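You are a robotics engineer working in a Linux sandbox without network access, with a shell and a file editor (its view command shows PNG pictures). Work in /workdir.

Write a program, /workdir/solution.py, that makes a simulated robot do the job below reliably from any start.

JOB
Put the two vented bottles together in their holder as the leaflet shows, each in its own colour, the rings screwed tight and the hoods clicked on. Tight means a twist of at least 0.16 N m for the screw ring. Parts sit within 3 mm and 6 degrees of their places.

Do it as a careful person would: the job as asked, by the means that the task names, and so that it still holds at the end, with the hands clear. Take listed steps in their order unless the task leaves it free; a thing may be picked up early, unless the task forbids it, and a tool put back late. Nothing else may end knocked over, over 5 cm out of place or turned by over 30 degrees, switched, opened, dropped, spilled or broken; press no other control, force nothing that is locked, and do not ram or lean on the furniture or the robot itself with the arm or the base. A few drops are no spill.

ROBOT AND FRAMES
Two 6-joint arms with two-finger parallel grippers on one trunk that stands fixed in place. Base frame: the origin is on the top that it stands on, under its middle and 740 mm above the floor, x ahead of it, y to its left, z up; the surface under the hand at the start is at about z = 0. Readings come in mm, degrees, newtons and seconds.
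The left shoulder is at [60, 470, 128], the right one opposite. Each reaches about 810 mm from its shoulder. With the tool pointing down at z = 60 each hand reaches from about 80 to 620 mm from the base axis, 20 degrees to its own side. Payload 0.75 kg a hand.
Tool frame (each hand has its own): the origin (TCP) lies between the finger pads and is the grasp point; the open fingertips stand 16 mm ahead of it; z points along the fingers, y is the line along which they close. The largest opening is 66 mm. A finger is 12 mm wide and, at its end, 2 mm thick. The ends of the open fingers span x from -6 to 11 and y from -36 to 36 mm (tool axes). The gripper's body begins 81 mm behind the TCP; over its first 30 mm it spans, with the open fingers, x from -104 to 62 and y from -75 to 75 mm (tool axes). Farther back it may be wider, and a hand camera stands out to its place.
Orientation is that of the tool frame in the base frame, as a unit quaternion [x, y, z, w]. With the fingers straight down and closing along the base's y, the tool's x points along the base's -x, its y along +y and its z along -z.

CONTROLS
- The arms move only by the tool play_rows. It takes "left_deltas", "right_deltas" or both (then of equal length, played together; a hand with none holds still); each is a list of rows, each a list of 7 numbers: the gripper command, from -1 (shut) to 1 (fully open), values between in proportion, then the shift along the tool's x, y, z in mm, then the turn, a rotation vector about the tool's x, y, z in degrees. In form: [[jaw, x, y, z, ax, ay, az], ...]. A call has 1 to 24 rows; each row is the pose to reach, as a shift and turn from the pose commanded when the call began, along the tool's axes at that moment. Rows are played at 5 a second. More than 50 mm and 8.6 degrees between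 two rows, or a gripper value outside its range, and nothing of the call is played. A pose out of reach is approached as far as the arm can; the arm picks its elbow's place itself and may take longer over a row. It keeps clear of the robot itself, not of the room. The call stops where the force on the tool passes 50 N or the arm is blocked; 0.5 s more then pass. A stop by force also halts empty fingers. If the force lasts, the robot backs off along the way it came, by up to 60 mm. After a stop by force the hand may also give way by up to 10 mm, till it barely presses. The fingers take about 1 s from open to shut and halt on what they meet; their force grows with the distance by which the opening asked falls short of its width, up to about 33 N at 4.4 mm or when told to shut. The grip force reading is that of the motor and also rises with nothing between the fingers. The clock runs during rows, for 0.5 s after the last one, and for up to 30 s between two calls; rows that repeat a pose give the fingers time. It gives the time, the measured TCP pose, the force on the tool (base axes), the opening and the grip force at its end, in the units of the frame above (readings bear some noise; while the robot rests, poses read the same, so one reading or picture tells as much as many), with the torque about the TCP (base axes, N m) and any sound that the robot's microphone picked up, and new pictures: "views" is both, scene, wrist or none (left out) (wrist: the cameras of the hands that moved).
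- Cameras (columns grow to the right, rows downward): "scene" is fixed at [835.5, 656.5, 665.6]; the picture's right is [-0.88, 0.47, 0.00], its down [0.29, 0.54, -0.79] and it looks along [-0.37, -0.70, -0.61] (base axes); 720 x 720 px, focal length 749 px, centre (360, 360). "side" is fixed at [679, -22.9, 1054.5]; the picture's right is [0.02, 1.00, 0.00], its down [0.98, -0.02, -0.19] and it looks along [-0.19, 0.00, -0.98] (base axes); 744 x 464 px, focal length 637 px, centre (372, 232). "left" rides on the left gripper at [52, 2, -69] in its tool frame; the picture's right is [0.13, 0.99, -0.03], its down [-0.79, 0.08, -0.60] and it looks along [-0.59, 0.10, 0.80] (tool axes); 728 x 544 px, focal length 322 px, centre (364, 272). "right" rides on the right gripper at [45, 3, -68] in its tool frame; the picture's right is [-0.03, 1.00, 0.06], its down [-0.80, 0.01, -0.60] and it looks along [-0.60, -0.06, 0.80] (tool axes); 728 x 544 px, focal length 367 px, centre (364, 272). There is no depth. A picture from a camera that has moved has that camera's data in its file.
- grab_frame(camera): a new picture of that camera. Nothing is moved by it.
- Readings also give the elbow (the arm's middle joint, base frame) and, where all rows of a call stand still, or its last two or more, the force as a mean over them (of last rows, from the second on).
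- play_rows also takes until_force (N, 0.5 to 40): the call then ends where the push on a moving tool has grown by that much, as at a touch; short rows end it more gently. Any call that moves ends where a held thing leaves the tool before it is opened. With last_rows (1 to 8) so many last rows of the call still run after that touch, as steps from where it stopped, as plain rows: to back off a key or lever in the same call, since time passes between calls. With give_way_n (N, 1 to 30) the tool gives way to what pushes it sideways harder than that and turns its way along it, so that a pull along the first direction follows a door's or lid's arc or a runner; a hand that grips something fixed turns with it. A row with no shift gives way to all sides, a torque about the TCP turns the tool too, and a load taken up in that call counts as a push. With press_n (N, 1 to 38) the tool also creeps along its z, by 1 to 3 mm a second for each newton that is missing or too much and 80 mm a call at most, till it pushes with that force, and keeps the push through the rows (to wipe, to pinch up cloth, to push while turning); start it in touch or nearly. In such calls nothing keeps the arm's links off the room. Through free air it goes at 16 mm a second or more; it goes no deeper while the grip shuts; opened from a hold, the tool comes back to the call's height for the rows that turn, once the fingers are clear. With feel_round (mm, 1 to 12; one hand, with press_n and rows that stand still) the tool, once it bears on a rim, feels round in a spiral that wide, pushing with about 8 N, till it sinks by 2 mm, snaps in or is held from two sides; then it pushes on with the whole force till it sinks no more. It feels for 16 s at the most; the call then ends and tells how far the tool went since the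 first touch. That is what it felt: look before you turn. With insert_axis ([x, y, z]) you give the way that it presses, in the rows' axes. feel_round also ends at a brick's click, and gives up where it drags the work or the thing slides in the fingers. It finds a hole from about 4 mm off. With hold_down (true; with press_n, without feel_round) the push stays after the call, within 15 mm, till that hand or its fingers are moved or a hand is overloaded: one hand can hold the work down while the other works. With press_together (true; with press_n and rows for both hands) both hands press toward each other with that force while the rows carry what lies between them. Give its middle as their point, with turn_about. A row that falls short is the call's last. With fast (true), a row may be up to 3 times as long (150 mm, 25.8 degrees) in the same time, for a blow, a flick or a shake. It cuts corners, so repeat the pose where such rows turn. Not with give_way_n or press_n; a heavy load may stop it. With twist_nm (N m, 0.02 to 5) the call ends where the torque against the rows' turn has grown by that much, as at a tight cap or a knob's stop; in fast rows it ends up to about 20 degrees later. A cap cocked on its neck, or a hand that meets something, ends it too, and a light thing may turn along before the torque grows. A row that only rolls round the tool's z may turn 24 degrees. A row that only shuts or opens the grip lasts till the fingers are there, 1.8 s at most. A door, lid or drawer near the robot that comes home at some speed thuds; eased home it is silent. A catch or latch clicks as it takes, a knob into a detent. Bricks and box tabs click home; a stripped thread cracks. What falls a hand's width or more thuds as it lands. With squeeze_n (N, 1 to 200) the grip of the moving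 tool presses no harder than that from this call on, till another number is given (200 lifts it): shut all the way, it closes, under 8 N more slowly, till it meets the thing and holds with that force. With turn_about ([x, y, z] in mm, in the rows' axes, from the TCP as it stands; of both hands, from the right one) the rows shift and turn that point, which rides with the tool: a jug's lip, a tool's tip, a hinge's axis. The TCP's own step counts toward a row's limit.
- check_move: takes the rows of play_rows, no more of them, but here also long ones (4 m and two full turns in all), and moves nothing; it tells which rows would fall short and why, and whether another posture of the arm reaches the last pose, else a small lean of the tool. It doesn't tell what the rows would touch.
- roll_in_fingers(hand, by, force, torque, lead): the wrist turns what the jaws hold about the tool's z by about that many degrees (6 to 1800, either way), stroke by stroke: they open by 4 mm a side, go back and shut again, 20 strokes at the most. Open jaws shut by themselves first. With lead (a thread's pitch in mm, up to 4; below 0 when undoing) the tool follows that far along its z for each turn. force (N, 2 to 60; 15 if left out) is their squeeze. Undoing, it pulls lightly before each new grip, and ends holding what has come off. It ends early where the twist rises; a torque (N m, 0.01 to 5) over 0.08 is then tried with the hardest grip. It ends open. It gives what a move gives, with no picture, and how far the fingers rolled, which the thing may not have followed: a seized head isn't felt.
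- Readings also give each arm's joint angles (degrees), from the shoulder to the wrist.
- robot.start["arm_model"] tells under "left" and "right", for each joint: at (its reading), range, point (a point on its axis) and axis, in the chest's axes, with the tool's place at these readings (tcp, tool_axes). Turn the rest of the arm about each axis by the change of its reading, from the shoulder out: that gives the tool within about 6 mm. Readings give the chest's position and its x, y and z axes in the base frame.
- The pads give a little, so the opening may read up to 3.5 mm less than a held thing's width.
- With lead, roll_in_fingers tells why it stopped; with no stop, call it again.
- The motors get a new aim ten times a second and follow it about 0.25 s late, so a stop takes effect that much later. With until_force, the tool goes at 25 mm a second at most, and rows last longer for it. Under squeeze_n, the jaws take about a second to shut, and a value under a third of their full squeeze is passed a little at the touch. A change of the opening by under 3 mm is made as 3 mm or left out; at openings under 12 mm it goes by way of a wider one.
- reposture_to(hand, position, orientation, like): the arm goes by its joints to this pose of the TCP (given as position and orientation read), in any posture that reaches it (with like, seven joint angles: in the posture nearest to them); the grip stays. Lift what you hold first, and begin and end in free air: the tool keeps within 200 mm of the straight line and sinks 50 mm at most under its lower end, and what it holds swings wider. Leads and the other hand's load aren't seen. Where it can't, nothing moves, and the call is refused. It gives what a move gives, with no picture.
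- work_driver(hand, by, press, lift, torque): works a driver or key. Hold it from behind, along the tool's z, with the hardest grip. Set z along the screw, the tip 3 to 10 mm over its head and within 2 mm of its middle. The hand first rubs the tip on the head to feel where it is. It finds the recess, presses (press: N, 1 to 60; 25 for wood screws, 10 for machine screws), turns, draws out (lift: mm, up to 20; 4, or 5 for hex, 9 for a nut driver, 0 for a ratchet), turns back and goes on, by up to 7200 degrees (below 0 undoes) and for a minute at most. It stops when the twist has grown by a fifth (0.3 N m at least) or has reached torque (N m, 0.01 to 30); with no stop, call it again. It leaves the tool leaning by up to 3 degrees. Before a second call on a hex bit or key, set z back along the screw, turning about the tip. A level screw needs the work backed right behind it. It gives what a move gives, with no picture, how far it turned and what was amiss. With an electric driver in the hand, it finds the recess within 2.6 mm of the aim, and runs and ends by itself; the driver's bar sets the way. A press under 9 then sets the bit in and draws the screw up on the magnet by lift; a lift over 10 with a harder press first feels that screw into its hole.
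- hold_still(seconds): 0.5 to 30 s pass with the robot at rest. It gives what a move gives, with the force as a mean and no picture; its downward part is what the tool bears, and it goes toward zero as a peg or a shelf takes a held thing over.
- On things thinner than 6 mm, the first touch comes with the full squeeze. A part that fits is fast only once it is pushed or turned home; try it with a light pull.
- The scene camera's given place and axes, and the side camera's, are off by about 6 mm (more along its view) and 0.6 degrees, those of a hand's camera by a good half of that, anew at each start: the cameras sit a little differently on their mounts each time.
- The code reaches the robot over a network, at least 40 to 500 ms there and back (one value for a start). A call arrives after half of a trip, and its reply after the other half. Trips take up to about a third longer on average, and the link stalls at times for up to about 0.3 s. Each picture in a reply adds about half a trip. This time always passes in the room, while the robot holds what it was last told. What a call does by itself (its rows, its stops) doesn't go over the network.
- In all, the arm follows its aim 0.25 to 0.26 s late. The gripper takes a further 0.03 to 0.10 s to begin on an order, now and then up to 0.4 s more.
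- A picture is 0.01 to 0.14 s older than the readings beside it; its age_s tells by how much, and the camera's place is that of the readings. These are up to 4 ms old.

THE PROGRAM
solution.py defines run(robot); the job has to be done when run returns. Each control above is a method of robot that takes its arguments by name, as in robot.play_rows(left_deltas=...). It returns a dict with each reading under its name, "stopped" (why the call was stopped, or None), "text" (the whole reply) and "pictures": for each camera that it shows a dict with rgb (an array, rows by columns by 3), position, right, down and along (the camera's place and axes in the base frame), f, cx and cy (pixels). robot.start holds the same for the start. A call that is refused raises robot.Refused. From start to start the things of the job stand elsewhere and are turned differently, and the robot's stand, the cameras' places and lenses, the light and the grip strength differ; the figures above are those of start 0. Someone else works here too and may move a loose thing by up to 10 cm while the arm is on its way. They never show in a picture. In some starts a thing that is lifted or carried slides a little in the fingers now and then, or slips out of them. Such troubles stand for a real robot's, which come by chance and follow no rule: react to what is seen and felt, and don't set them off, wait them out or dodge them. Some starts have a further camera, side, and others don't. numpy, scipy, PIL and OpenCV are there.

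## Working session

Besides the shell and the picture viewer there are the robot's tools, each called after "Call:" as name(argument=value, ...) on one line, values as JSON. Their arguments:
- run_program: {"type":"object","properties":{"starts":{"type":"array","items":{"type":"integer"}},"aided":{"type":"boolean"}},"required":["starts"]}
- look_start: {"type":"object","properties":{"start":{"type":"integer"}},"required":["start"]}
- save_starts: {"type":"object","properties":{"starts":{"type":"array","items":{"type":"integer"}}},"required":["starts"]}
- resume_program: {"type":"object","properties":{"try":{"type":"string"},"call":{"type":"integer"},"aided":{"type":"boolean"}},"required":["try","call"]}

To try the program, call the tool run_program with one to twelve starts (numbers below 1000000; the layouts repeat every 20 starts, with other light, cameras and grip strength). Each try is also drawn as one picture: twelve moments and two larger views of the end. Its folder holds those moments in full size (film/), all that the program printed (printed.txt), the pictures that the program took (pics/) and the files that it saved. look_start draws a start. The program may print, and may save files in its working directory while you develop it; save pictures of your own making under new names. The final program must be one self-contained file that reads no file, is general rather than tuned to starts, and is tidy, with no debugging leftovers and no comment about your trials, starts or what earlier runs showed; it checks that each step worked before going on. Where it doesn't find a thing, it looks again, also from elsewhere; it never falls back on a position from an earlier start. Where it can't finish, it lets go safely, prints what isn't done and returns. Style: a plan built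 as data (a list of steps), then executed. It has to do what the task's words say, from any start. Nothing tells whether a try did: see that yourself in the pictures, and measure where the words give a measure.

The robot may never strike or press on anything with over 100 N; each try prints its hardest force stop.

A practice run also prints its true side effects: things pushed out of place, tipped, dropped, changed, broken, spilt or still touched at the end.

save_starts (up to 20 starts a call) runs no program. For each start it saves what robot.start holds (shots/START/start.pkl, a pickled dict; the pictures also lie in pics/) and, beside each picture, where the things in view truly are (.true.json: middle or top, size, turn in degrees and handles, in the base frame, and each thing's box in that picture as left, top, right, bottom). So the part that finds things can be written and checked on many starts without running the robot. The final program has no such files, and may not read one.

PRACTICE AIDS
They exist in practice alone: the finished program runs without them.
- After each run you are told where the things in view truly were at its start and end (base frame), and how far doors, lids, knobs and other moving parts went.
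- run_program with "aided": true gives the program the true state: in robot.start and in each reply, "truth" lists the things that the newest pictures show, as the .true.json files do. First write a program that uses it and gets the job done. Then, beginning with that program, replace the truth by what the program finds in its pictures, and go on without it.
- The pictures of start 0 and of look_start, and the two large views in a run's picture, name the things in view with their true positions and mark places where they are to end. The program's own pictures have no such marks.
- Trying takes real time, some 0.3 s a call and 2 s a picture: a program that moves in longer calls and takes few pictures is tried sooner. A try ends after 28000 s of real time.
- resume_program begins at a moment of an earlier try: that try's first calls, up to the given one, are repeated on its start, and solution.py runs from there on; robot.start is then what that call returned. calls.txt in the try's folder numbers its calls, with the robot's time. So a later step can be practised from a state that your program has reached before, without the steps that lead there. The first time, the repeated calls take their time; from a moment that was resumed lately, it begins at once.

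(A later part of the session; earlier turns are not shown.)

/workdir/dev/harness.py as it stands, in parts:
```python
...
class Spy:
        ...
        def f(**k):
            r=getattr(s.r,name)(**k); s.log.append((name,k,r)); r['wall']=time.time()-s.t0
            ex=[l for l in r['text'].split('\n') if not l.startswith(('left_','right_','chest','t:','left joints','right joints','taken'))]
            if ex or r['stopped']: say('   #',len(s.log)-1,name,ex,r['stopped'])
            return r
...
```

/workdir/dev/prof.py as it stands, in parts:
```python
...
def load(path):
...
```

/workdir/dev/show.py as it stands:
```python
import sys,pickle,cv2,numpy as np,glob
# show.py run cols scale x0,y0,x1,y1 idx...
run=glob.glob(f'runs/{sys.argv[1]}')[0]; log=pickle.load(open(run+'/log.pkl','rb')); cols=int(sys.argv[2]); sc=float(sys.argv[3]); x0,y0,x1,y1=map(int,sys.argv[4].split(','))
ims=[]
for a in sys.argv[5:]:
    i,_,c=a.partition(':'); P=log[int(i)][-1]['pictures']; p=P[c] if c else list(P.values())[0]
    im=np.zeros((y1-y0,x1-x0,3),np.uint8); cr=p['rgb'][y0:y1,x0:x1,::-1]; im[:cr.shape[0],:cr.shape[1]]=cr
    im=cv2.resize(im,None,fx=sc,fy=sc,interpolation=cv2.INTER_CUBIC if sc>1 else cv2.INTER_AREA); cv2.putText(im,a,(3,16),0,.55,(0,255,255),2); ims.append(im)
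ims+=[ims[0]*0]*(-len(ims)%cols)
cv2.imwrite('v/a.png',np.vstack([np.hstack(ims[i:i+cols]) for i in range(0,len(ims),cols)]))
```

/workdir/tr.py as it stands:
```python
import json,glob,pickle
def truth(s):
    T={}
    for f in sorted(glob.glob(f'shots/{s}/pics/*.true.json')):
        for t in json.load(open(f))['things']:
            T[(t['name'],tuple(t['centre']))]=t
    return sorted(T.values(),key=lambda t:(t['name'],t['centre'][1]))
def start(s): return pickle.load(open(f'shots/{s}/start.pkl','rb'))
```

View /workdir/start0/pics/000_scene.png

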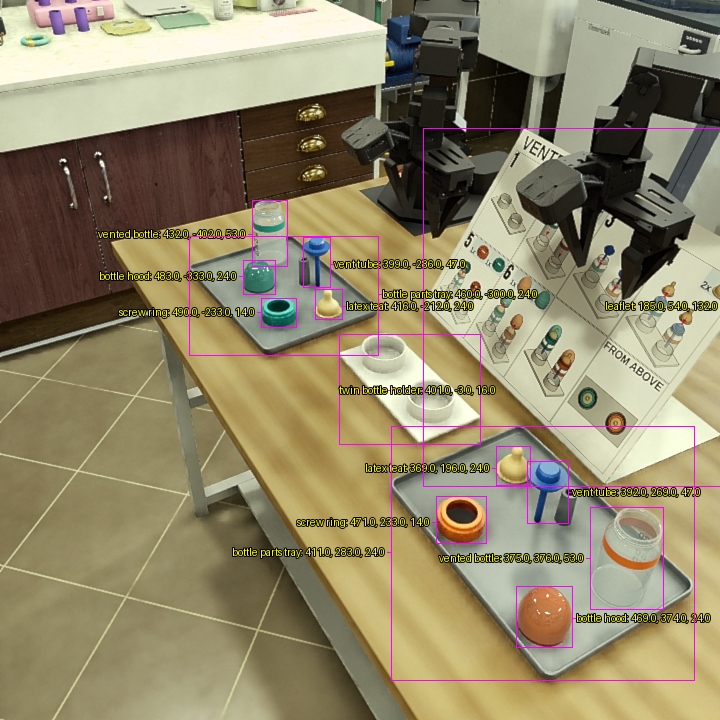

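View /workdir/start0/pics/000_side.png

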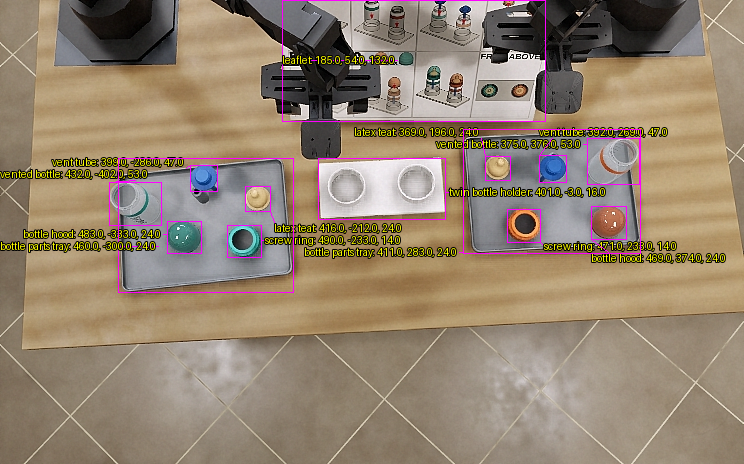

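```bash
cd /workdir && cat dev/e3.py dev/e4.py dev/e5.py dev/e6.py dev/e7.py dev/e1.py; python3 -c "
from tr import *
import cv2,numpy as np
ims=[cv2.resize(start(s)['pictures']['scene']['rgb'][:,:,::-1],(400,400),interpolation=cv2.INTER_AREA) for s in range(20)]
cv2.imwrite('v/a.png',np.vstack([np.hstack(ims[i:i+5]) for i in range(0,20,5)]))
for t in truth(1): print(t)
"
```

```text
def experiment(robot):
    A=arms_for(robot); a=A['right']; b=A['left']; tr=robot.start['truth']
    h=near(tr,'holder',Z); s=h['size'][0]/210; z0=0.2; u=heading(h['yaw']); u*=np.sign(u[1]); well=np.array([*h['centre'][:2],z0])-57*s*u
    a.jump(a.angles_for(pose(pointing(20,5),[400,-300,230])))
    b.jump(b.angles_for(pose(pointing(-60,30),[400,150,260])))
    b.move(pose(pointing(-105,25),[470,110,190]))
    for name,H,tipz,seat,sq in [('vented bottle',99,60,6,20),('tube',85.6,76,6+99-71.5,15),('teat',40,4.5,107.5,8),('ring',21,3,92,25)]:
        t=near(tr,name,np.array([450,-330])); p=np.array([*t['centre'][:2],z0+3.5])
        G=pose(pointing(a.bearing(p),0),p+Z*(tipz+TIP))
        a.move(pose(G[:3,:3],[*p[:2],190])); a.settle(shift(Z*45)@G); say(name,'hover err',gap(shift(Z*45)@G,a.tool),len(robot.log))
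        a.move(shift(Z*15)@G,8); a.settle(G); say('at',gap(G,a.tool),len(robot.log))
        w=a.grip(0,squeeze_n=sq); w2=a.grip(0); say('width',w,w2,a.reading('grasp_force'),gap(G,a.tool)); G1=a.tool
        tell(robot,'gripped',[name],p,'right')
        up=max(150+tipz*.9,0)+TIP; lean=12
        a.move(pose(G[:3,:3],[*p[:2],up]))
        tr2=tell(robot,'lifted',[name],p,'right'); say('tool',a.tool[:3,3],'in hand',apply(inv(a.tool),near(tr2,name,p)['centre']))
        P=pose(pointing(a.bearing(well),0),well+Z*(seat+tipz+TIP))
        clear={'vented bottle':34,'tube':76,'teat':18,'ring':60}[name]
        a.move(pose(pointing(a.bearing(well),lean),[*(well[:2]-[25,30]),P[2,3]+clear+15]))
        if name=='tube':
            a.move(turn(-heading(a.bearing(well)+90)*10,well+Z*105)@shift(Z*clear)@P); clear=30
        a.settle(shift(Z*clear)@P); tell(robot,'hover',[name,'vented bottle'],well,'right'); tell(robot,'hover',[name],well,'left')
        for dz in [d for d in (40,24,14,8,4,0,-4,-8) if d<clear-3]:
            a.move(shift(Z*dz)@P,6,free=dz>12); say('  dz',dz,gap(P,a.tool),np.array(a.reading('wrist_force')))
        tell(robot,'down',[name,'vented bottle','holder'],well,'left')
        if name=='ring': break
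        a.move(a.tool,free=False); a.grip(w+12,squeeze_n=200); a.move(shift(Z*25)@P,8); a.grip(OPEN)
        a.move(pose(pointing(a.bearing(well),lean),[*(well[:2]-[25,30]),200]))
        tell(robot,'left',[name,'vented bottle','holder'],well,'right'); tell(robot,'left',[name],well,'left')
def experiment(robot):
    A=arms_for(robot); a=A['right']; tr=robot.grab_frame(camera='side')['truth']; z0=.2
    well=np.array([404.5,-59,z0]); name='ring'; tipz=3; N=['ring','vented bottle','holder']
    a.jump(a.angles_for(pose(pointing(30,5),[470,-240,190])))
    for k in range(2):
        p=np.array([*near(tr,name,np.array([450,-330]))['centre'][:2],z0+3.5])
        G=pose(pointing(a.bearing(p),0),p+Z*(tipz+TIP))
        a.move(pose(G[:3,:3],[*p[:2],130])); a.settle(shift(Z*45)@G,1,2); tr=robot.hold_still(seconds=1)['truth']
        if norm(near(tr,name,p)['centre'][:2]-p[:2])<2: break
        a.move(shift(Z*110)@G); tr=robot.hold_still(seconds=1)['truth']
    a.move(shift(Z*15)@G,8); a.settle(G,1,3)
    w=a.grip(0,squeeze_n=25); say('width',w,a.reading('grasp_force'),gap(G,a.tool))
    a.move(pose(G[:3,:3],[*p[:2],180])); tr2=tell(robot,'lifted',[name],p,'right'); ih=apply(inv(a.tool),near(tr2,name,p)['centre']); say('in hand',ih)
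    P=pose(pointing(a.bearing(well),0),well+Z*105)@shift(-ih)
    a.move(shift(Z*60)@P); a.settle(shift(Z*45)@P,1,3); a.settle(shift(Z*30)@P,.6,3); tell(robot,'hover',N,well,'right')
    for dz in (20,14,10,6,3,0,-3):
        a.move(shift(Z*dz)@P,6,free=dz>16); say('  dz',dz,gap(P,a.tool),np.array(a.reading('wrist_force')),now(robot,N,well))
        if a.tool[2,3]-P[2,3]>dz+4: break
    tell(robot,'down',N,well,'left')
    for stroke in range(4):
        for i in range(10):
            if a.aim[5]>130: break
            cut=a.play([a.aim+np.eye(6)[5]*d for d in (8,16,24,32,40,40)]); say(len(robot.log)-1,'roll',a.aim[5].round(1),'lag',(a.aim[5]-a.angles[5]).round(1),'z',a.tool[2,3].round(1),a.reading('ft_torque'),now(robot,N,well))
            h=near(robot.log[-1][2]['truth'],'holder',well)
            if cut or abs(h['yaw']-93)>5 or a.aim[5]-a.angles[5]>4: tell(robot,'end',N,well,'left'); return
        hold=a.tool; a.move(hold,free=False); a.grip(OPEN); a.move(hold@turn(Z*-140)); a.settle(hold@turn(Z*-200),.8,3); a.grip(0); a.move(shift(-Z*5)@a.tool,free=False)
def experiment(robot):
    A=arms_for(robot); a=A['right']; a.opening=0; tr=robot.grab_frame(camera='right')['truth']; z0=.2
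    well=np.array([405,-59,z0]); N=['ring','vented bottle','holder']; ih=np.array([0,0,7.5]); E6=np.eye(6)[5]
    P=pose(pointing(a.bearing(well),0,0),well+Z*105)@shift(-ih)
    a.jump(a.angles_for(shift(Z*55)@P)); a.play([a.aim-E6*20*i for i in range(1,9)])
    P=P@turn(Z*-160); a.settle(shift(Z*30)@P,.6,3)
    a.move(shift(Z*18)@P,6); a.move(shift(Z*8)@P,6,free=False)
    for stroke in range(5):
        F=[12,15,20,28,35][stroke]
        q=a.angles_for(shift(Z*(a.tool[2,3]-P[2,3]))@P); t=a.pushing(q,-Z*F); a.play([a.aim+(t-a.aim)*k for k in(.3,.6,1,1,1)])
        say('press',F,a.reading('mean force'),gap(P,a.tool),now(robot,N,well))
        for i in range(5):
            cut=a.play([a.aim+E6*d for d in (16,32,48,64)]); say(len(robot.log)-1,'roll',a.aim[5].round(1),'lag',(a.aim[5]-a.angles[5]).round(1),gap(P,a.tool)[:3],a.reading('ft_torque')[2],now(robot,N,well))
        q=a.angles_for(shift(Z*(a.tool[2,3]-P[2,3]))@P@turn(Z*320)); t=a.pushing(q,-Z*0); a.play([a.aim+(t-a.aim)*k for k in(.3,.6,1,1)])
        a.grip(OPEN); say('open',gap(P,a.tool)[:3],now(robot,N,well)); a.play([a.aim-E6*20*i for i in range(1,17)])
        c=near(robot.log[-1][2]['truth'],'ring',well)['centre']; P=pose(P[:3,:3],[c[0],c[1],P[2,3]])
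        a.settle(shift(Z*(c[2]-105))@P,1,2)
        if stroke<4: a.grip(0,squeeze_n=200)
    tell(robot,'end',N,well,'left')
def experiment(robot):
    A=arms_for(robot); a=A['right']; a.note(robot.play_rows(right_deltas=[[1,0,0,-d,0,0,0] for d in (15,30,45,60)])); tr=robot.grab_frame(camera='scene')['truth']+robot.grab_frame(camera='right')['truth']; z0=.2
    well=np.array([404.5,-59,z0]); name='hood'; tipz=4; N=['hood','ring','vented bottle','holder']
    a.jump(a.angles_for(pose(pointing(20,0),[470,-330,190])))
    for k in range(2):
        p=np.array([*near(tr,name,np.array([450,-330]))['centre'][:2],z0+3.5])
        G=pose(pointing(a.bearing(p),0),p+Z*(tipz+TIP))
        a.move(pose(G[:3,:3],[*p[:2],130]),views='wrist'); a.settle(shift(Z*45)@G,1,2); tr=robot.hold_still(seconds=1)['truth']
        if norm(near(tr,name,p)['centre'][:2]-p[:2])<2: break
        a.move(shift(Z*110)@G); tr=robot.hold_still(seconds=1)['truth']
    a.move(shift(Z*15)@G,8); a.settle(G,1,3)
    w=a.grip(0,squeeze_n=15); say('width',w,a.reading('grasp_force'),gap(G,a.tool))
    a.move(pose(G[:3,:3],[*p[:2],185])); tr2=tell(robot,'lifted',[name],p,'right'); ih=apply(inv(a.tool),near(tr2,name,p)['centre']); say('in hand',ih)
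    P=pose(pointing(a.bearing(well),0),well+Z*135)@shift(-ih)
    a.move(shift(Z*48)@P); a.settle(shift(Z*42)@P,1,3); a.settle(shift(Z*20)@P,.6,3); tell(robot,'hover',N,well,'right'); tell(robot,'hover',N,well,'left')
    for dz in (10,5,0):
        a.move(shift(Z*dz)@P,6,free=dz>8); say('  dz',dz,gap(P,a.tool),np.array(a.reading('wrist_force')),now(robot,N,well))
    for F in (6,10,14,18,22,26,30,35,0):
        q=a.angles_for(shift(Z*(a.tool[2,3]-P[2,3]))@P); t=a.pushing(q,-Z*F); a.play([a.aim+(t-a.aim)*k for k in(.3,.6,1,1,1)])
        say('press',F,a.reading('mean force'),a.reading('width'),gap(P,a.tool),now(robot,N,well))
    a.grip(OPEN); a.move(shift(Z*50)@P,10); tell(robot,'end',N,well,'right'); tell(robot,'end',N,well,'left')
def experiment(robot):
    A=arms_for(robot); a=A['right']; b=A['left']; tr=robot.start['truth']; N=['holder']
    h=near(tr,'holder',Z); s=h['size'][0]/210; z0=h['centre'][2]-16*s; u=heading(h['yaw']); u*=np.sign(u[1]); c=np.array([*h['centre'][:2],z0]); well=c-57*s*u
    H=pose(np.array([u,np.cross(Z,u),Z]).T,c); H1=pose(rot(Z*90),[428,0,z0])
    br=a.bearing(well); G=pose(pointing(br,10),well+heading(br+90)*29.2*s+Z*(16+TIP))
    a.jump(a.angles_for(shift(Z*150)@G)); a.move(shift(Z*70)@G,views='wrist'); a.settle(shift(Z*25)@G,1,2); a.grip(20); a.move(G,8)
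    say(a.grip(0,squeeze_n=25),gap(G,a.tool),now(robot,N,c))
    a.move(H1@inv(H)@shift(Z*1)@a.tool,10,free=False); say(now(robot,N,c)); a.grip(20); a.move(shift(Z*150)@a.tool,views='wrist'); say(now(robot,N,c)); a.grip(OPEN)
    b.jump(b.angles_for(pose(pointing(-30,10),[450,300,260]))); b.move(pose(pointing(-75,45),[480,150,300]))
    for roll in (0,90,-90):
        a.move(pose(pointing(48,10,roll),[400,-110,130]),rest=2); robot.grab_frame(camera='left')
    for w in (45,25,10):
        a.grip(w,views='wrist'); b.grip(w,views='wrist')
def run(robot):
    log=[('start',{},None,robot.start)]
    tr=robot.start['truth']
    print(type(tr), list(tr) if isinstance(tr,dict) else len(tr))
    things=tr if isinstance(tr,list) else tr['things']
    A={s:Arm(robot,s,log) for s in ('left','right')}
    hold=np.array([t['centre'] for t in things if 'holder' in t['name']][0])
    try:
      for s,a in A.items():
        sg=1 if s=='left' else -1
        a.go(T(DOWN,[a.cmd[0,3],a.cmd[1,3],300])); a.repo(T(DOWN,[350,sg*470,300]))
      for s,a in A.items():
        sg=1 if s=='left' else -1
        c=np.mean([t['centre'] for t in things if t['centre'][1]*sg>100 and t['name'] in('latex teat','screw ring','vented bottle')],axis=0)
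        P=[]
        for dx,dy,z,yaw,tilt in [(0,0,280,0,0),(0,0,200,0,0),(60,50,200,0,0),(60,-50,200,0,0),(0,0,200,45,0),(0,0,200,90,0),(0,0,200,-45,0),(0,0,200,-90,0),(0,0,200,-150,0),(-50,20,200,-25,25),(-90,40,180,-25,45),(70,-30,200,-25,-20),(20,0,140,-25,0)]:
            P.append(T(aim(yaw*sg,tilt),[c[0]+dx,c[1]+dy*sg,z]))
        w=hold+[0,52*sg,0]; sh=np.array([60,470*sg,0]); u=unit((w-sh)*[1,1,0]); yaw=np.degrees(np.arctan2(u[1],u[0]))
        for back,z,tilt,roll in [(100,250,0,0),(100,150,0,0),(50,150,20,0),(30,100,20,0),(30,100,30,0),(30,100,30,90*sg),(30,100,30,170*sg),(60,130,45,170*sg),(60,150,60,170*sg),(60,200,30,90*sg),(100,250,0,0)]:
            P.append(T(aim(yaw,tilt,roll),[*(w-u*back)[:2],z]))
        for M in P:
            r=a.go(M,rest=2,views='wrist')
            E=a.read(); print(s,M[:3,3].round(),'err',(E[:3,3]-M[:3,3]).round(1),rv(E[:3,:3]@M[:3,:3].T).round(1),r[s+'_joint angles'],r[s+'_wrist_force'],r['t'])
        a.go(T(DOWN,[350,sg*470,300]),views='both')
    finally:
        pickle.dump(log,open('log.pkl','wb'))
{'name': 'bottle hood', 'centre': [516.0, -373.0, 15.0], 'size': [48.0, 48.0, 37.0], 'yaw': 155.0, 'tilt': 0, 'foot_top_z': [-3.0, 34.0], 'box': [385, 103, 404, 124]}
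{'name': 'bottle hood', 'centre': [484.0, 293.0, 12.0], 'size': [48.0, 48.0, 37.0], 'yaw': -17.0, 'tilt': 0, 'foot_top_z': [-7.0, 30.0], 'box': [314, 361, 334, 382]}
{'name': 'bottle parts tray', 'centre': [478.0, -331.0, 16.0], 'size': [261.0, 187.0, 46.0], 'yaw': 103.0, 'tilt': 0, 'foot_top_z': [-7.0, 39.0], 'box': [363, 82, 443, 183]}
{'name': 'bottle parts tray', 'centre': [355.0, 255.0, 16.0], 'size': [261.0, 187.0, 46.0], 'yaw': 97.0, 'tilt': 0, 'foot_top_z': [-7.0, 39.0], 'box': [332, 312, 428, 436]}
{'name': 'latex teat', 'centre': [412.0, -257.0, 15.0], 'size': [39.0, 39.0, 37.0], 'yaw': -153.0, 'tilt': 0, 'foot_top_z': [-3.0, 34.0], 'box': [412, 160, 427, 173]}
{'name': 'latex teat', 'centre': [323.0, 171.0, 15.0], 'size': [39.0, 39.0, 37.0], 'yaw': 97.0, 'tilt': 0, 'foot_top_z': [-3.0, 34.0], 'box': [399, 334, 412, 347]}
{'name': 'leaflet', 'centre': [164.0, 1.0, 125.0], 'size': [420.0, 193.0, 265.0], 'yaw': 95.0, 'tilt': 0, 'foot_top_z': [-7.0, 258.0], 'box': [431, 192, 556, 400]}
{'name': 'screw ring', 'centre': [522.0, -269.0, 6.0], 'size': [49.0, 49.0, 20.0], 'yaw': 117.0, 'tilt': 0, 'foot_top_z': [-3.0, 16.0], 'box': [370, 140, 390, 160]}
{'name': 'screw ring', 'centre': [387.0, 169.0, 6.0], 'size': [49.0, 49.0, 20.0], 'yaw': -142.0, 'tilt': 0, 'foot_top_z': [-3.0, 16.0]}
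{'name': 'twin bottle holder', 'centre': [381.0, -38.0, 8.0], 'size': [196.0, 90.0, 30.0], 'yaw': 97.0, 'tilt': 0, 'foot_top_z': [-7.0, 23.0], 'box': [381, 212, 430, 295]}
{'name': 'vent tube', 'centre': [459.0, -328.0, 36.0], 'size': [39.0, 39.0, 80.0], 'yaw': 153.0, 'tilt': 0, 'foot_top_z': [-3.0, 76.0], 'box': [404, 120, 420, 138]}
{'name': 'vent tube', 'centre': [312.0, 249.0, 36.0], 'size': [39.0, 39.0, 80.0], 'yaw': -132.0, 'tilt': 0, 'foot_top_z': [-3.0, 76.0]}
{'name': 'vented bottle', 'centre': [442.0, -393.0, 43.0], 'size': [50.0, 50.0, 92.0], 'yaw': -134.0, 'tilt': 0, 'foot_top_z': [-3.0, 89.0], 'box': [414, 94, 436, 125]}
{'name': 'vented bottle', 'centre': [317.0, 317.0, 43.0], 'size': [50.0, 50.0, 92.0], 'yaw': -48.0, 'tilt': 0, 'foot_top_z': [-3.0, 89.0], 'box': [377, 392, 399, 419]}
```

View /workdir/v/a.png

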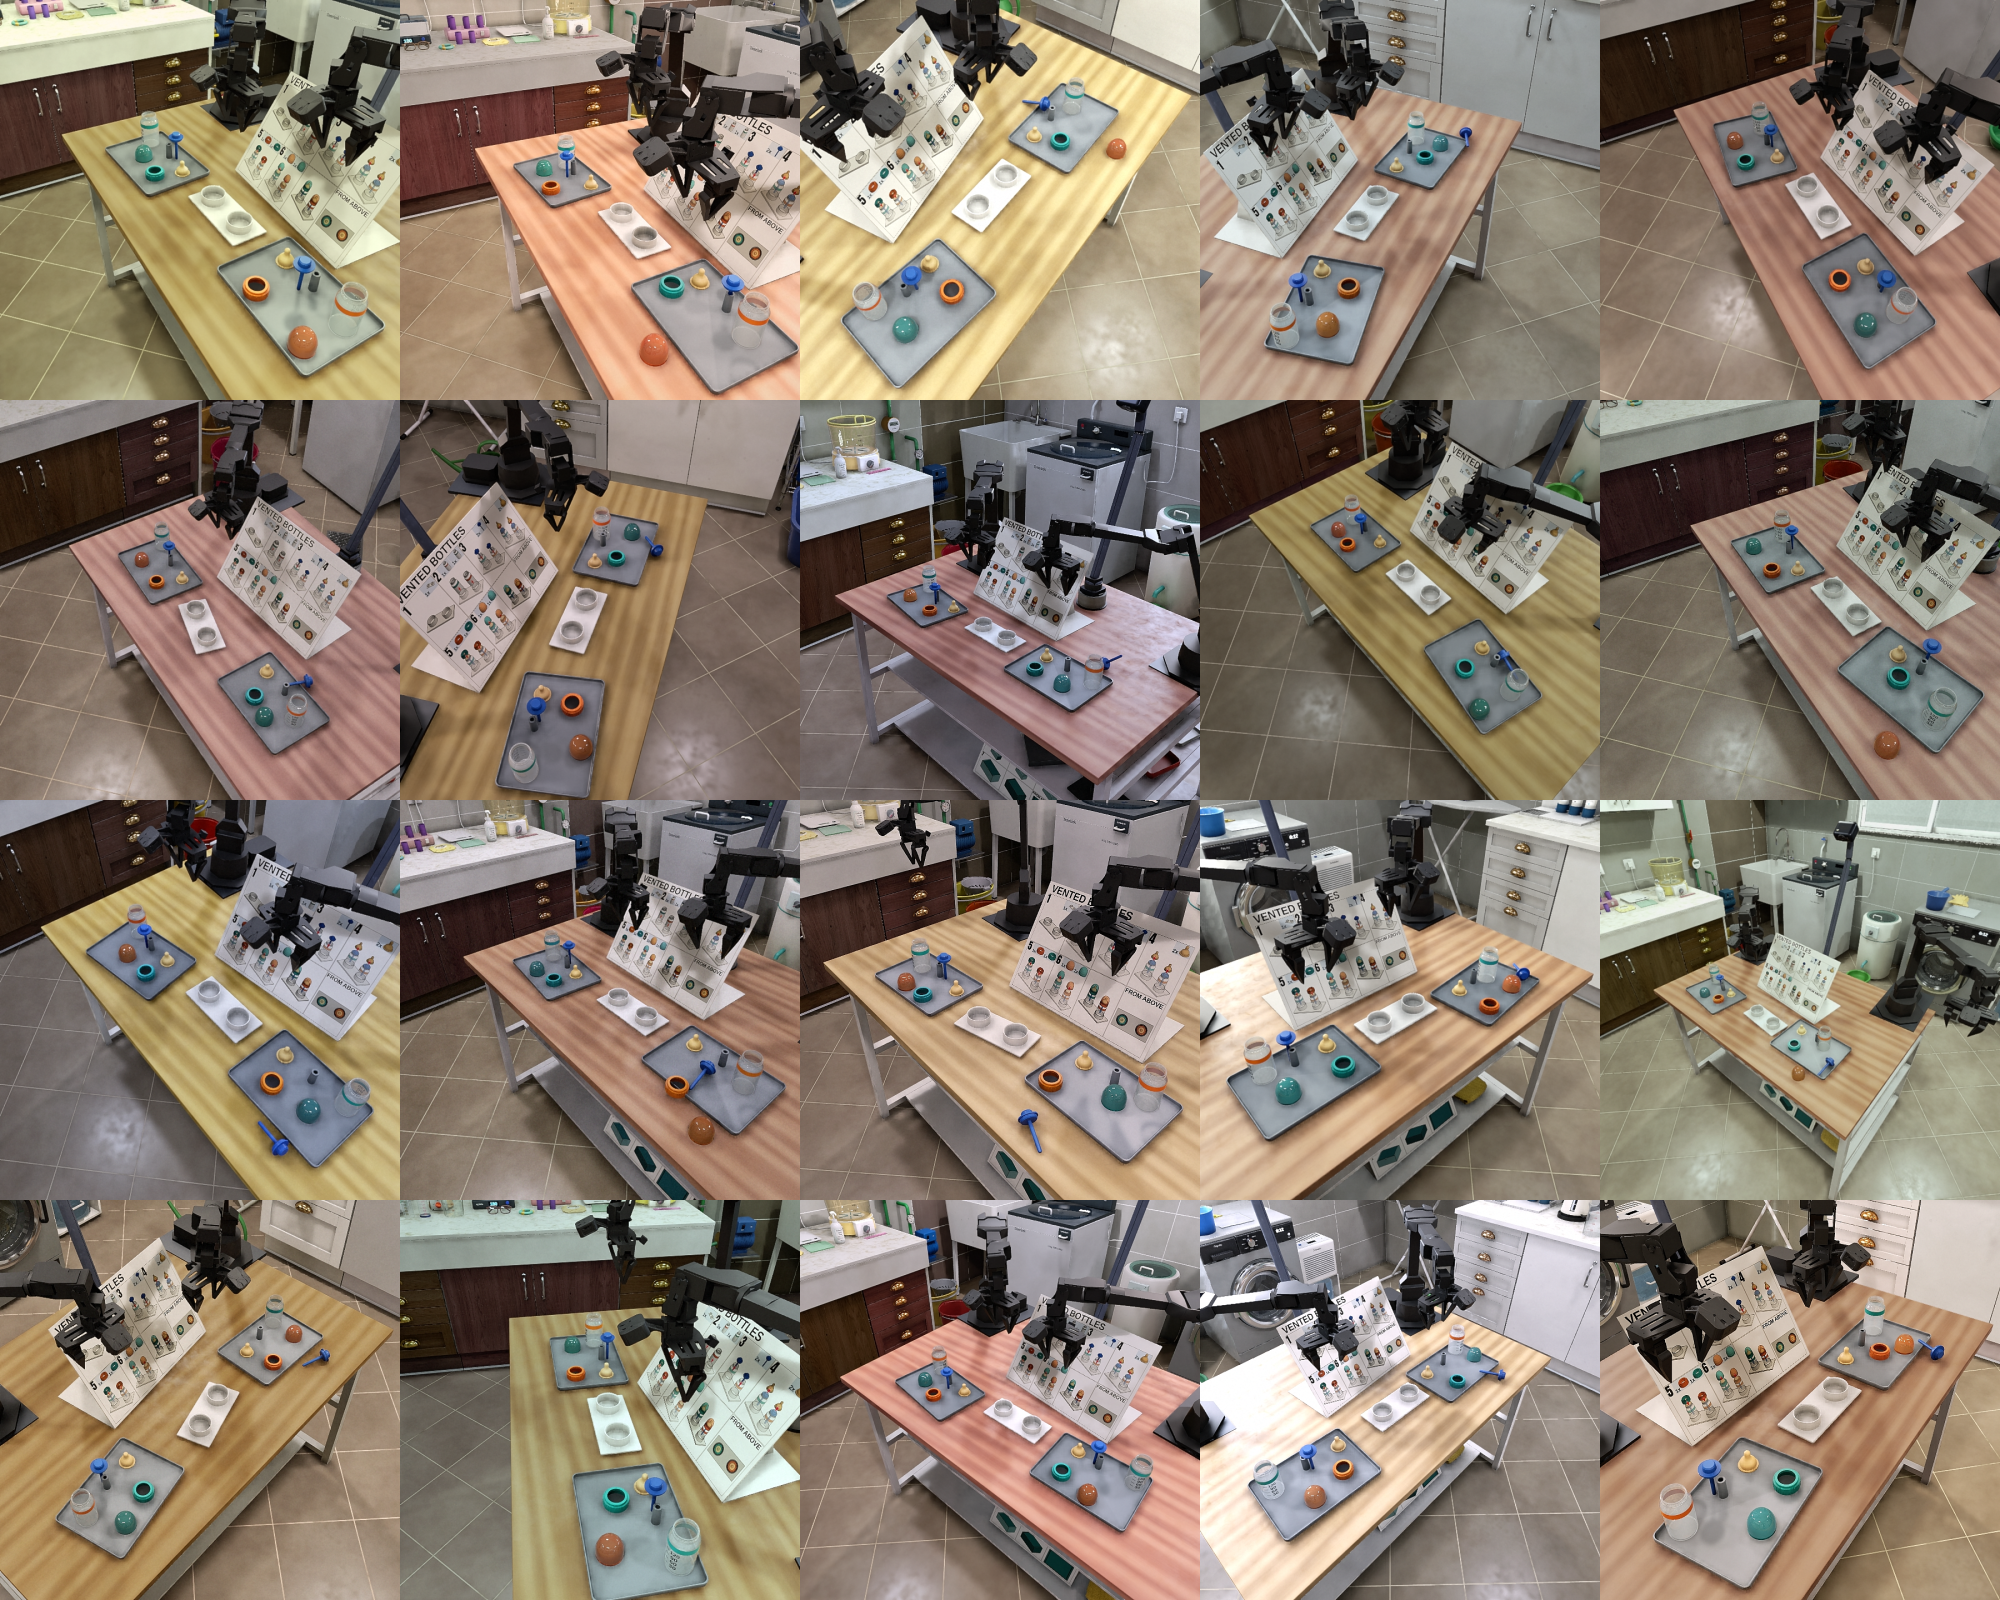

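```bash
cd /workdir && df -h . | tail -1; python3 - <<'E'
import pickle,numpy as np
log=pickle.load(open('runs/003_start10/log.pkl','rb'))
print([i for i,e in enumerate(log) if list(e[3]['pictures'])==['left']])
for r in ('005_start0','006_start0','007_start0','008_start0','009_start5'):
    log=pickle.load(open(f'runs/{r}/log.pkl','rb'))
    print(r,' '.join(f"{i}:{'/'.join(c[0] for c in e[-1]['pictures'])}" for i,e in enumerate(log) if e[-1]['pictures']))
from tr import *
for s in range(20):
    T=truth(s); f=lambda n:' '.join('(%d,%d y%d%s)'%(*t['centre'][:2],t['yaw'],' t%d'%t['tilt'] if t['tilt'] else '') for t in T if n in t['name'])
    print(s,'H',f('holder'),'L',f('leaflet'),'T',f('tray'),'V',f('tube'))
print(start(0)['arm_model']['left']['range']); print(start(0)['pictures']['left'].keys())
E
ls runs/009_start5 runs/009_start5/pics | head -40
```

```text
/dev/vda        252G  2.2G   80G   3% /
[5, 6, 7, 8, 9, 10, 11, 12, 13, 14, 15, 16, 17, 18, 19, 20, 21, 22, 23, 24, 25, 26, 27, 28]
005_start0 0:s/r/l/s 13:r 15:r 19:r 20:l 28:l 34:r 35:l 48:r 50:r 54:r 55:l 63:l 69:r 70:l 82:r 84:r 89:r 90:l 97:l 103:r 104:l 119:r 121:r 129:r 130:l 139:l
006_start0 1:s 11:r 18:r 24:l
007_start0 1:r 64:l
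008_start0 2:s 3:r 5:r 15:r 19:r 20:l 35:r 36:l
009_start5 0:s/r/l/s 2:r 10:r 15:l 18:l
0 H (401,-3 y92) L (185,54 y89) T (460,-300 y95) (411,283 y92) V (399,-286 y-90) (392,269 y108)
1 H (381,-38 y97) L (164,1 y95) T (478,-331 y103) (355,255 y97) V (459,-328 y153) (312,249 y-132)
2 H (428,-8 y84) L (200,-31 y94) T (449,-320 y77) (477,273 y84) V (419,-291 y93) (374,299 y97 t73)
3 H (409,-42 y86) L (194,-55 y90) T (458,-352 y98) (456,243 y84) V (397,-361 y-53) (554,360 y-150 t86)
4 H (429,20 y95) L (209,47 y101) T (523,-268 y87) (434,313 y97) V (466,-246 y21) (396,321 y34)
5 H (530,-80 y-108) L (264,-14 y92) T (504,-361 y85) V (453,-375 y-16) (435,250 y-122 t84)
6 H (413,-51 y86) L (182,-92 y81) T (441,-361 y96) (451,232 y86) V (403,-347 y-168) (551,254 y39 t86)
7 H (405,-65 y92) L (184,-120 y90) T (455,-376 y85) (414,221 y92) V (430,-355 y-129) (268,299 y146 t134)
8 H (414,-69 y85) L (193,-27 y84) T (410,-355 y85) (499,230 y75) V (387,-346 y-93) (439,271 y-18 t76)
9 H (477,-16 y96) L (252,-62 y96) T (573,-291 y95) (466,270 y108) V (509,-308 y-165) (397,243 y-125)
10 H (444,-7 y93) L (216,17 y100) T (526,-292 y103) (449,279 y93) V (490,-316 y72) (568,320 y179 t77)
11 H (411,8 y91) L (189,-50 y89) T (465,-300 y85) (427,293 y91) V (402,-308 y-35) (460,290 y-74 t76)
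12 H (491,-38 y-73) L (230,23 y97) T (439,252 y94) V (475,-307 y-159) (613,245 y-53 t76)
13 H (453,-45 y86) L (231,-45 y85) T (451,-331 y86) (548,228 y92) V (391,-328 y-20) (575,359 y49 t82)
14 H (502,1 y-100) L (264,6 y81) T (506,-339 y80) V (459,-345 y178) (578,375 y-92 t76)
15 H (480,-60 y107) L (211,-63 y99) T (491,-370 y102) (446,242 y88) V (432,-376 y103) (576,274 y162 t76)
16 H (443,-13 y95) L (214,10 y104) T (488,-295 y95) (437,273 y95) V (427,-299 y-54) (395,245 y62)
17 H (429,56 y96) L (211,88 y90) T (515,-224 y90) (439,335 y98) V (492,-205 y-147) (395,314 y4)
18 H (424,52 y93) L (194,55 y98) T (481,-284 y90) (426,324 y93) V (449,-273 y100) (543,392 y116 t87)
19 H (437,-59 y91) L (192,-106 y88) T (469,-369 y97) (429,221 y91) V (407,-383 y-115) (548,294 y64 t87)
[[-175.0, 175.0], [-104.0, 70.0], [0.0, 0.0], [2.0, 178.0], [-175.0, 175.0], [-105.0, 126.0], [-175.0, 175.0]]
dict_keys(['position', 'right', 'down', 'along', 'f', 'cx', 'cy', 'age_s', 'rgb'])
runs/009_start5:
calls.txt
film
film.png
log.pkl
my.txt
pics
printed.txt
solution.py

runs/009_start5/pics:
000_left.json
000_left.png
000_right.json
000_right.png
000_scene.json
000_scene.png
000_side.json
000_side.png
002_right.json
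002_right.png
013_right.json
013_right.png
020_left.json
020_left.png
024_left.json
024_left.png
```

Call:
save_starts(starts=[20,21,22,23,24,25,26,27,28,29,30,31,32,33,34,35,36,37,38,39])

```text
shots/20: start.pkl, pics/000_scene.true.json, pics/000_right.true.json, pics/000_left.true.json, pics/000_side.true.json
shots/21: start.pkl, pics/000_scene.true.json, pics/000_right.true.json, pics/000_left.true.json, pics/000_side.true.json
shots/22: start.pkl, pics/000_scene.true.json, pics/000_right.true.json, pics/000_left.true.json, pics/000_side.true.json
shots/23: start.pkl, pics/000_scene.true.json, pics/000_right.true.json, pics/000_left.true.json, pics/000_side.true.json
shots/24: start.pkl, pics/000_scene.true.json, pics/000_right.true.json, pics/000_left.true.json, pics/000_side.true.json
shots/25: start.pkl, pics/000_scene.true.json, pics/000_right.true.json, pics/000_left.true.json, pics/000_side.true.json
shots/26: start.pkl, pics/000_scene.true.json, pics/000_right.true.json, pics/000_left.true.json, pics/000_side.true.json
shots/27: start.pkl, pics/000_scene.true.json, pics/000_right.true.json, pics/000_left.true.json, pics/000_side.true.json
shots/28: start.pkl, pics/000_scene.true.json, pics/000_right.true.json, pics/000_left.true.json, pics/000_side.true.json
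shots/29: start.pkl, pics/000_scene.true.json, pics/000_right.true.json, pics/000_left.true.json, pics/000_side.true.json
shots/30: start.pkl, pics/000_scene.true.json, pics/000_right.true.json, pics/000_left.true.json, pics/000_side.true.json
shots/31: start.pkl, pics/000_scene.true.json, pics/000_right.true.json, pics/000_left.true.json, pics/000_side.true.json
shots/32: start.pkl, pics/000_scene.true.json, pics/000_right.true.json, pics/000_left.true.json, pics/000_side.true.json
shots/33: start.pkl, pics/000_scene.true.json, pics/000_right.true.json, pics/000_left.true.json, pics/000_side.true.json
shots/34: start.pkl, pics/000_scene.true.json, pics/000_right.true.json, pics/000_left.true.json, pics/000_side.true.json
shots/35: start.pkl, pics/000_scene.true.json, pics/000_right.true.json, pics/000_left.true.json, pics/000_side.true.json
shots/36: start.pkl, pics/000_scene.true.json, pics/000_right.true.json, pics/000_left.true.json, pics/000_side.true.json
shots/37: start.pkl, pics/000_scene.true.json, pics/000_right.true.json, pics/000_left.true.json, pics/000_side.true.json
shots/38: start.pkl, pics/000_scene.true.json, pics/000_right.true.json, pics/000_left.true.json, pics/000_side.true.json
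shots/39: start.pkl, pics/000_scene.true.json, pics/000_right.true.json, pics/000_left.true.json, pics/000_side.true.json
```

```bash
cd /workdir && python3 - <<'E'
from tr import *
for s in (22,25,27,31,32,34):
    T=truth(s); f=lambda n:' '.join('(%d,%d y%d%s)'%(*t['centre'][:2],t['yaw'],' t%d'%t['tilt'] if t['tilt'] else '') for t in T if n in t['name'])
    print(s,'H',f('holder'),'L',f('leaflet'),'T',f('tray'),'V',f('tube'),start(s)['left_position'],start(s-20)['left_position'])
print([ (t['name'],t['centre'],t['size'],t['yaw']) for t in truth(5)])
E
python3 dev/show.py 003_start10 5 .5 0,0,728,544 5 6 9 10 12 13 14 15 16 17 18 19 21 23 24 25 26 27 28 29
```

```text
22 H (428,-8 y84) L (200,-31 y94) T (449,-320 y77) (477,273 y84) V (419,-291 y93) (374,299 y97 t73) [335.9, 107.5, 199.8] [338.5, 98.4, 199.6]
25 H (530,-80 y-108) L (264,-14 y92) T (503,-361 y85) V (453,-376 y-16) (436,251 y-121 t83) [337.7, 703.1, 197.8] [337.6, 703.4, 197.4]
27 H (405,-65 y92) L (184,-120 y90) T (455,-376 y85) (414,221 y92) V (430,-355 y-129) (239,300 y128 t134) [339.5, 94.4, 204.7] [332.3, 118.1, 225.5]
31 H (411,8 y91) L (189,-50 y89) T (465,-300 y85) (427,293 y91) V (402,-308 y-35) (462,291 y-74 t76) [345.2, 234.7, 209.8] [316.7, 156.0, 232.0]
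32 H (491,-38 y-73) L (230,23 y97) T (439,252 y94) V (475,-307 y-159) (597,253 y-36 t76) [331.5, 120.3, 207.4] [333.3, 115.4, 207.2]
34 H (502,1 y-100) L (264,6 y81) T (506,-339 y80) (515,265 y86) V (459,-345 y178) (577,370 y-92 t76) [327.1, 132.0, 207.4] [319.4, 724.1, 222.5]
[('bottle hood', [535.0, -422.0, 21.0], [49.0, 49.0, 38.0], 109.0), ('bottle hood', [578.0, 279.0, 21.0], [49.0, 49.0, 38.0], 109.0), ('bottle parts tray', [504.0, -361.0, 21.0], [268.0, 191.0, 47.0], 85.0), ('latex teat', [468.0, -276.0, 21.0], [40.0, 40.0, 38.0], -21.0), ('latex teat', [477.0, 168.0, 21.0], [40.0, 40.0, 38.0], 87.0), ('leaflet', [264.0, -14.0, 131.0], [420.0, 193.0, 265.0], 92.0), ('screw ring', [547.0, -308.0, 12.0], [50.0, 50.0, 20.0], -91.0), ('screw ring', [558.0, 213.0, 12.0], [50.0, 50.0, 20.0], -29.0), ('twin bottle holder', [530.0, -80.0, 13.0], [201.0, 92.0, 31.0], -108.0), ('vent tube', [453.0, -375.0, 43.0], [40.0, 40.0, 82.0], -16.0), ('vent tube', [435.0, 250.0, 15.0], [40.0, 40.0, 82.0], -122.0), ('vented bottle', [433.0, -452.0, 49.0], [52.0, 52.0, 95.0], -117.0), ('vented bottle', [514.0, 326.0, 49.0], [52.0, 52.0, 95.0], 118.0)]
```

View /workdir/v/a.png

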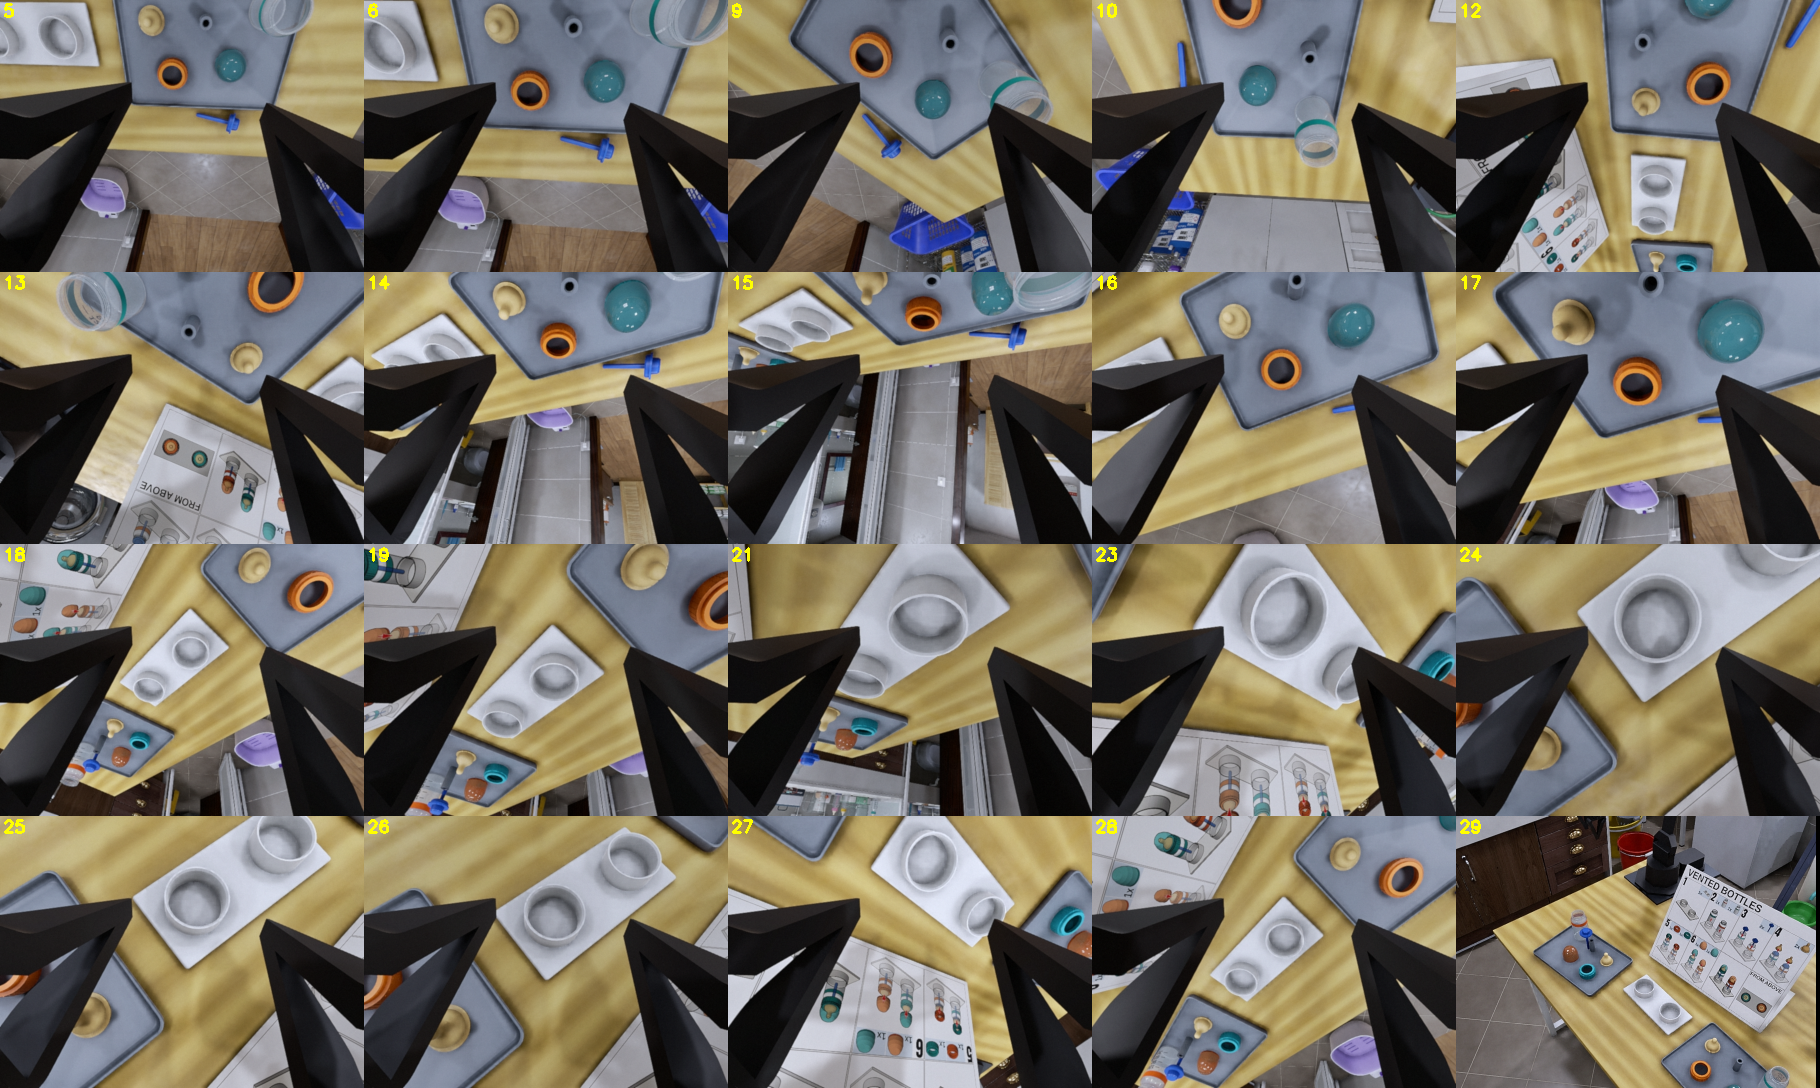

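```bash
cd /workdir && python3 dev/show.py 005_start0 4 .6 0,0,728,544 15 19 50 54 84 89 103 104; cp v/a.png v/b.png; python3 dev/show.py 008_start0 4 .6 0,0,728,544 3 19 35 20; cp v/a.png v/c.png;  python3 dev/show.py 006_start0 2 .6 0,0,728,544 18 24;  cp v/a.png v/d.png; python3 dev/show.py 009_start5 2 .6 0,0,728,544 15 18; python3 -c "
import cv2,numpy as np
r=lambda n:cv2.imread(f'v/{n}.png')
cv2.imwrite('v/a.png',np.vstack([r('b'),r('c'),np.hstack([r('d'),r('a')])]))"; cat runs/009_start5/my.txt | tail -12
```

```text
holder [435  -6  13] y-96 t0;
Traceback (most recent call last):
  File "solution.py", line 314, in run
    try: experiment(spy)
         ~~~~~~~~~~^^^^^
  File "solution.py", line 339, in experiment
    a.move(pose(pointing(48,10,roll),[400,-110,130]),rest=2); robot.grab_frame(camera='left')
    ~~~~~~^^^^^^^^^^^^^^^^^^^^^^^^^^^^^^^^^^^^^^^^^^^^^^^^^^
  File "solution.py", line 272, in move
    raise Trouble("a pose is out of reach")
<run_path>.Trouble: a pose is out of reach
```

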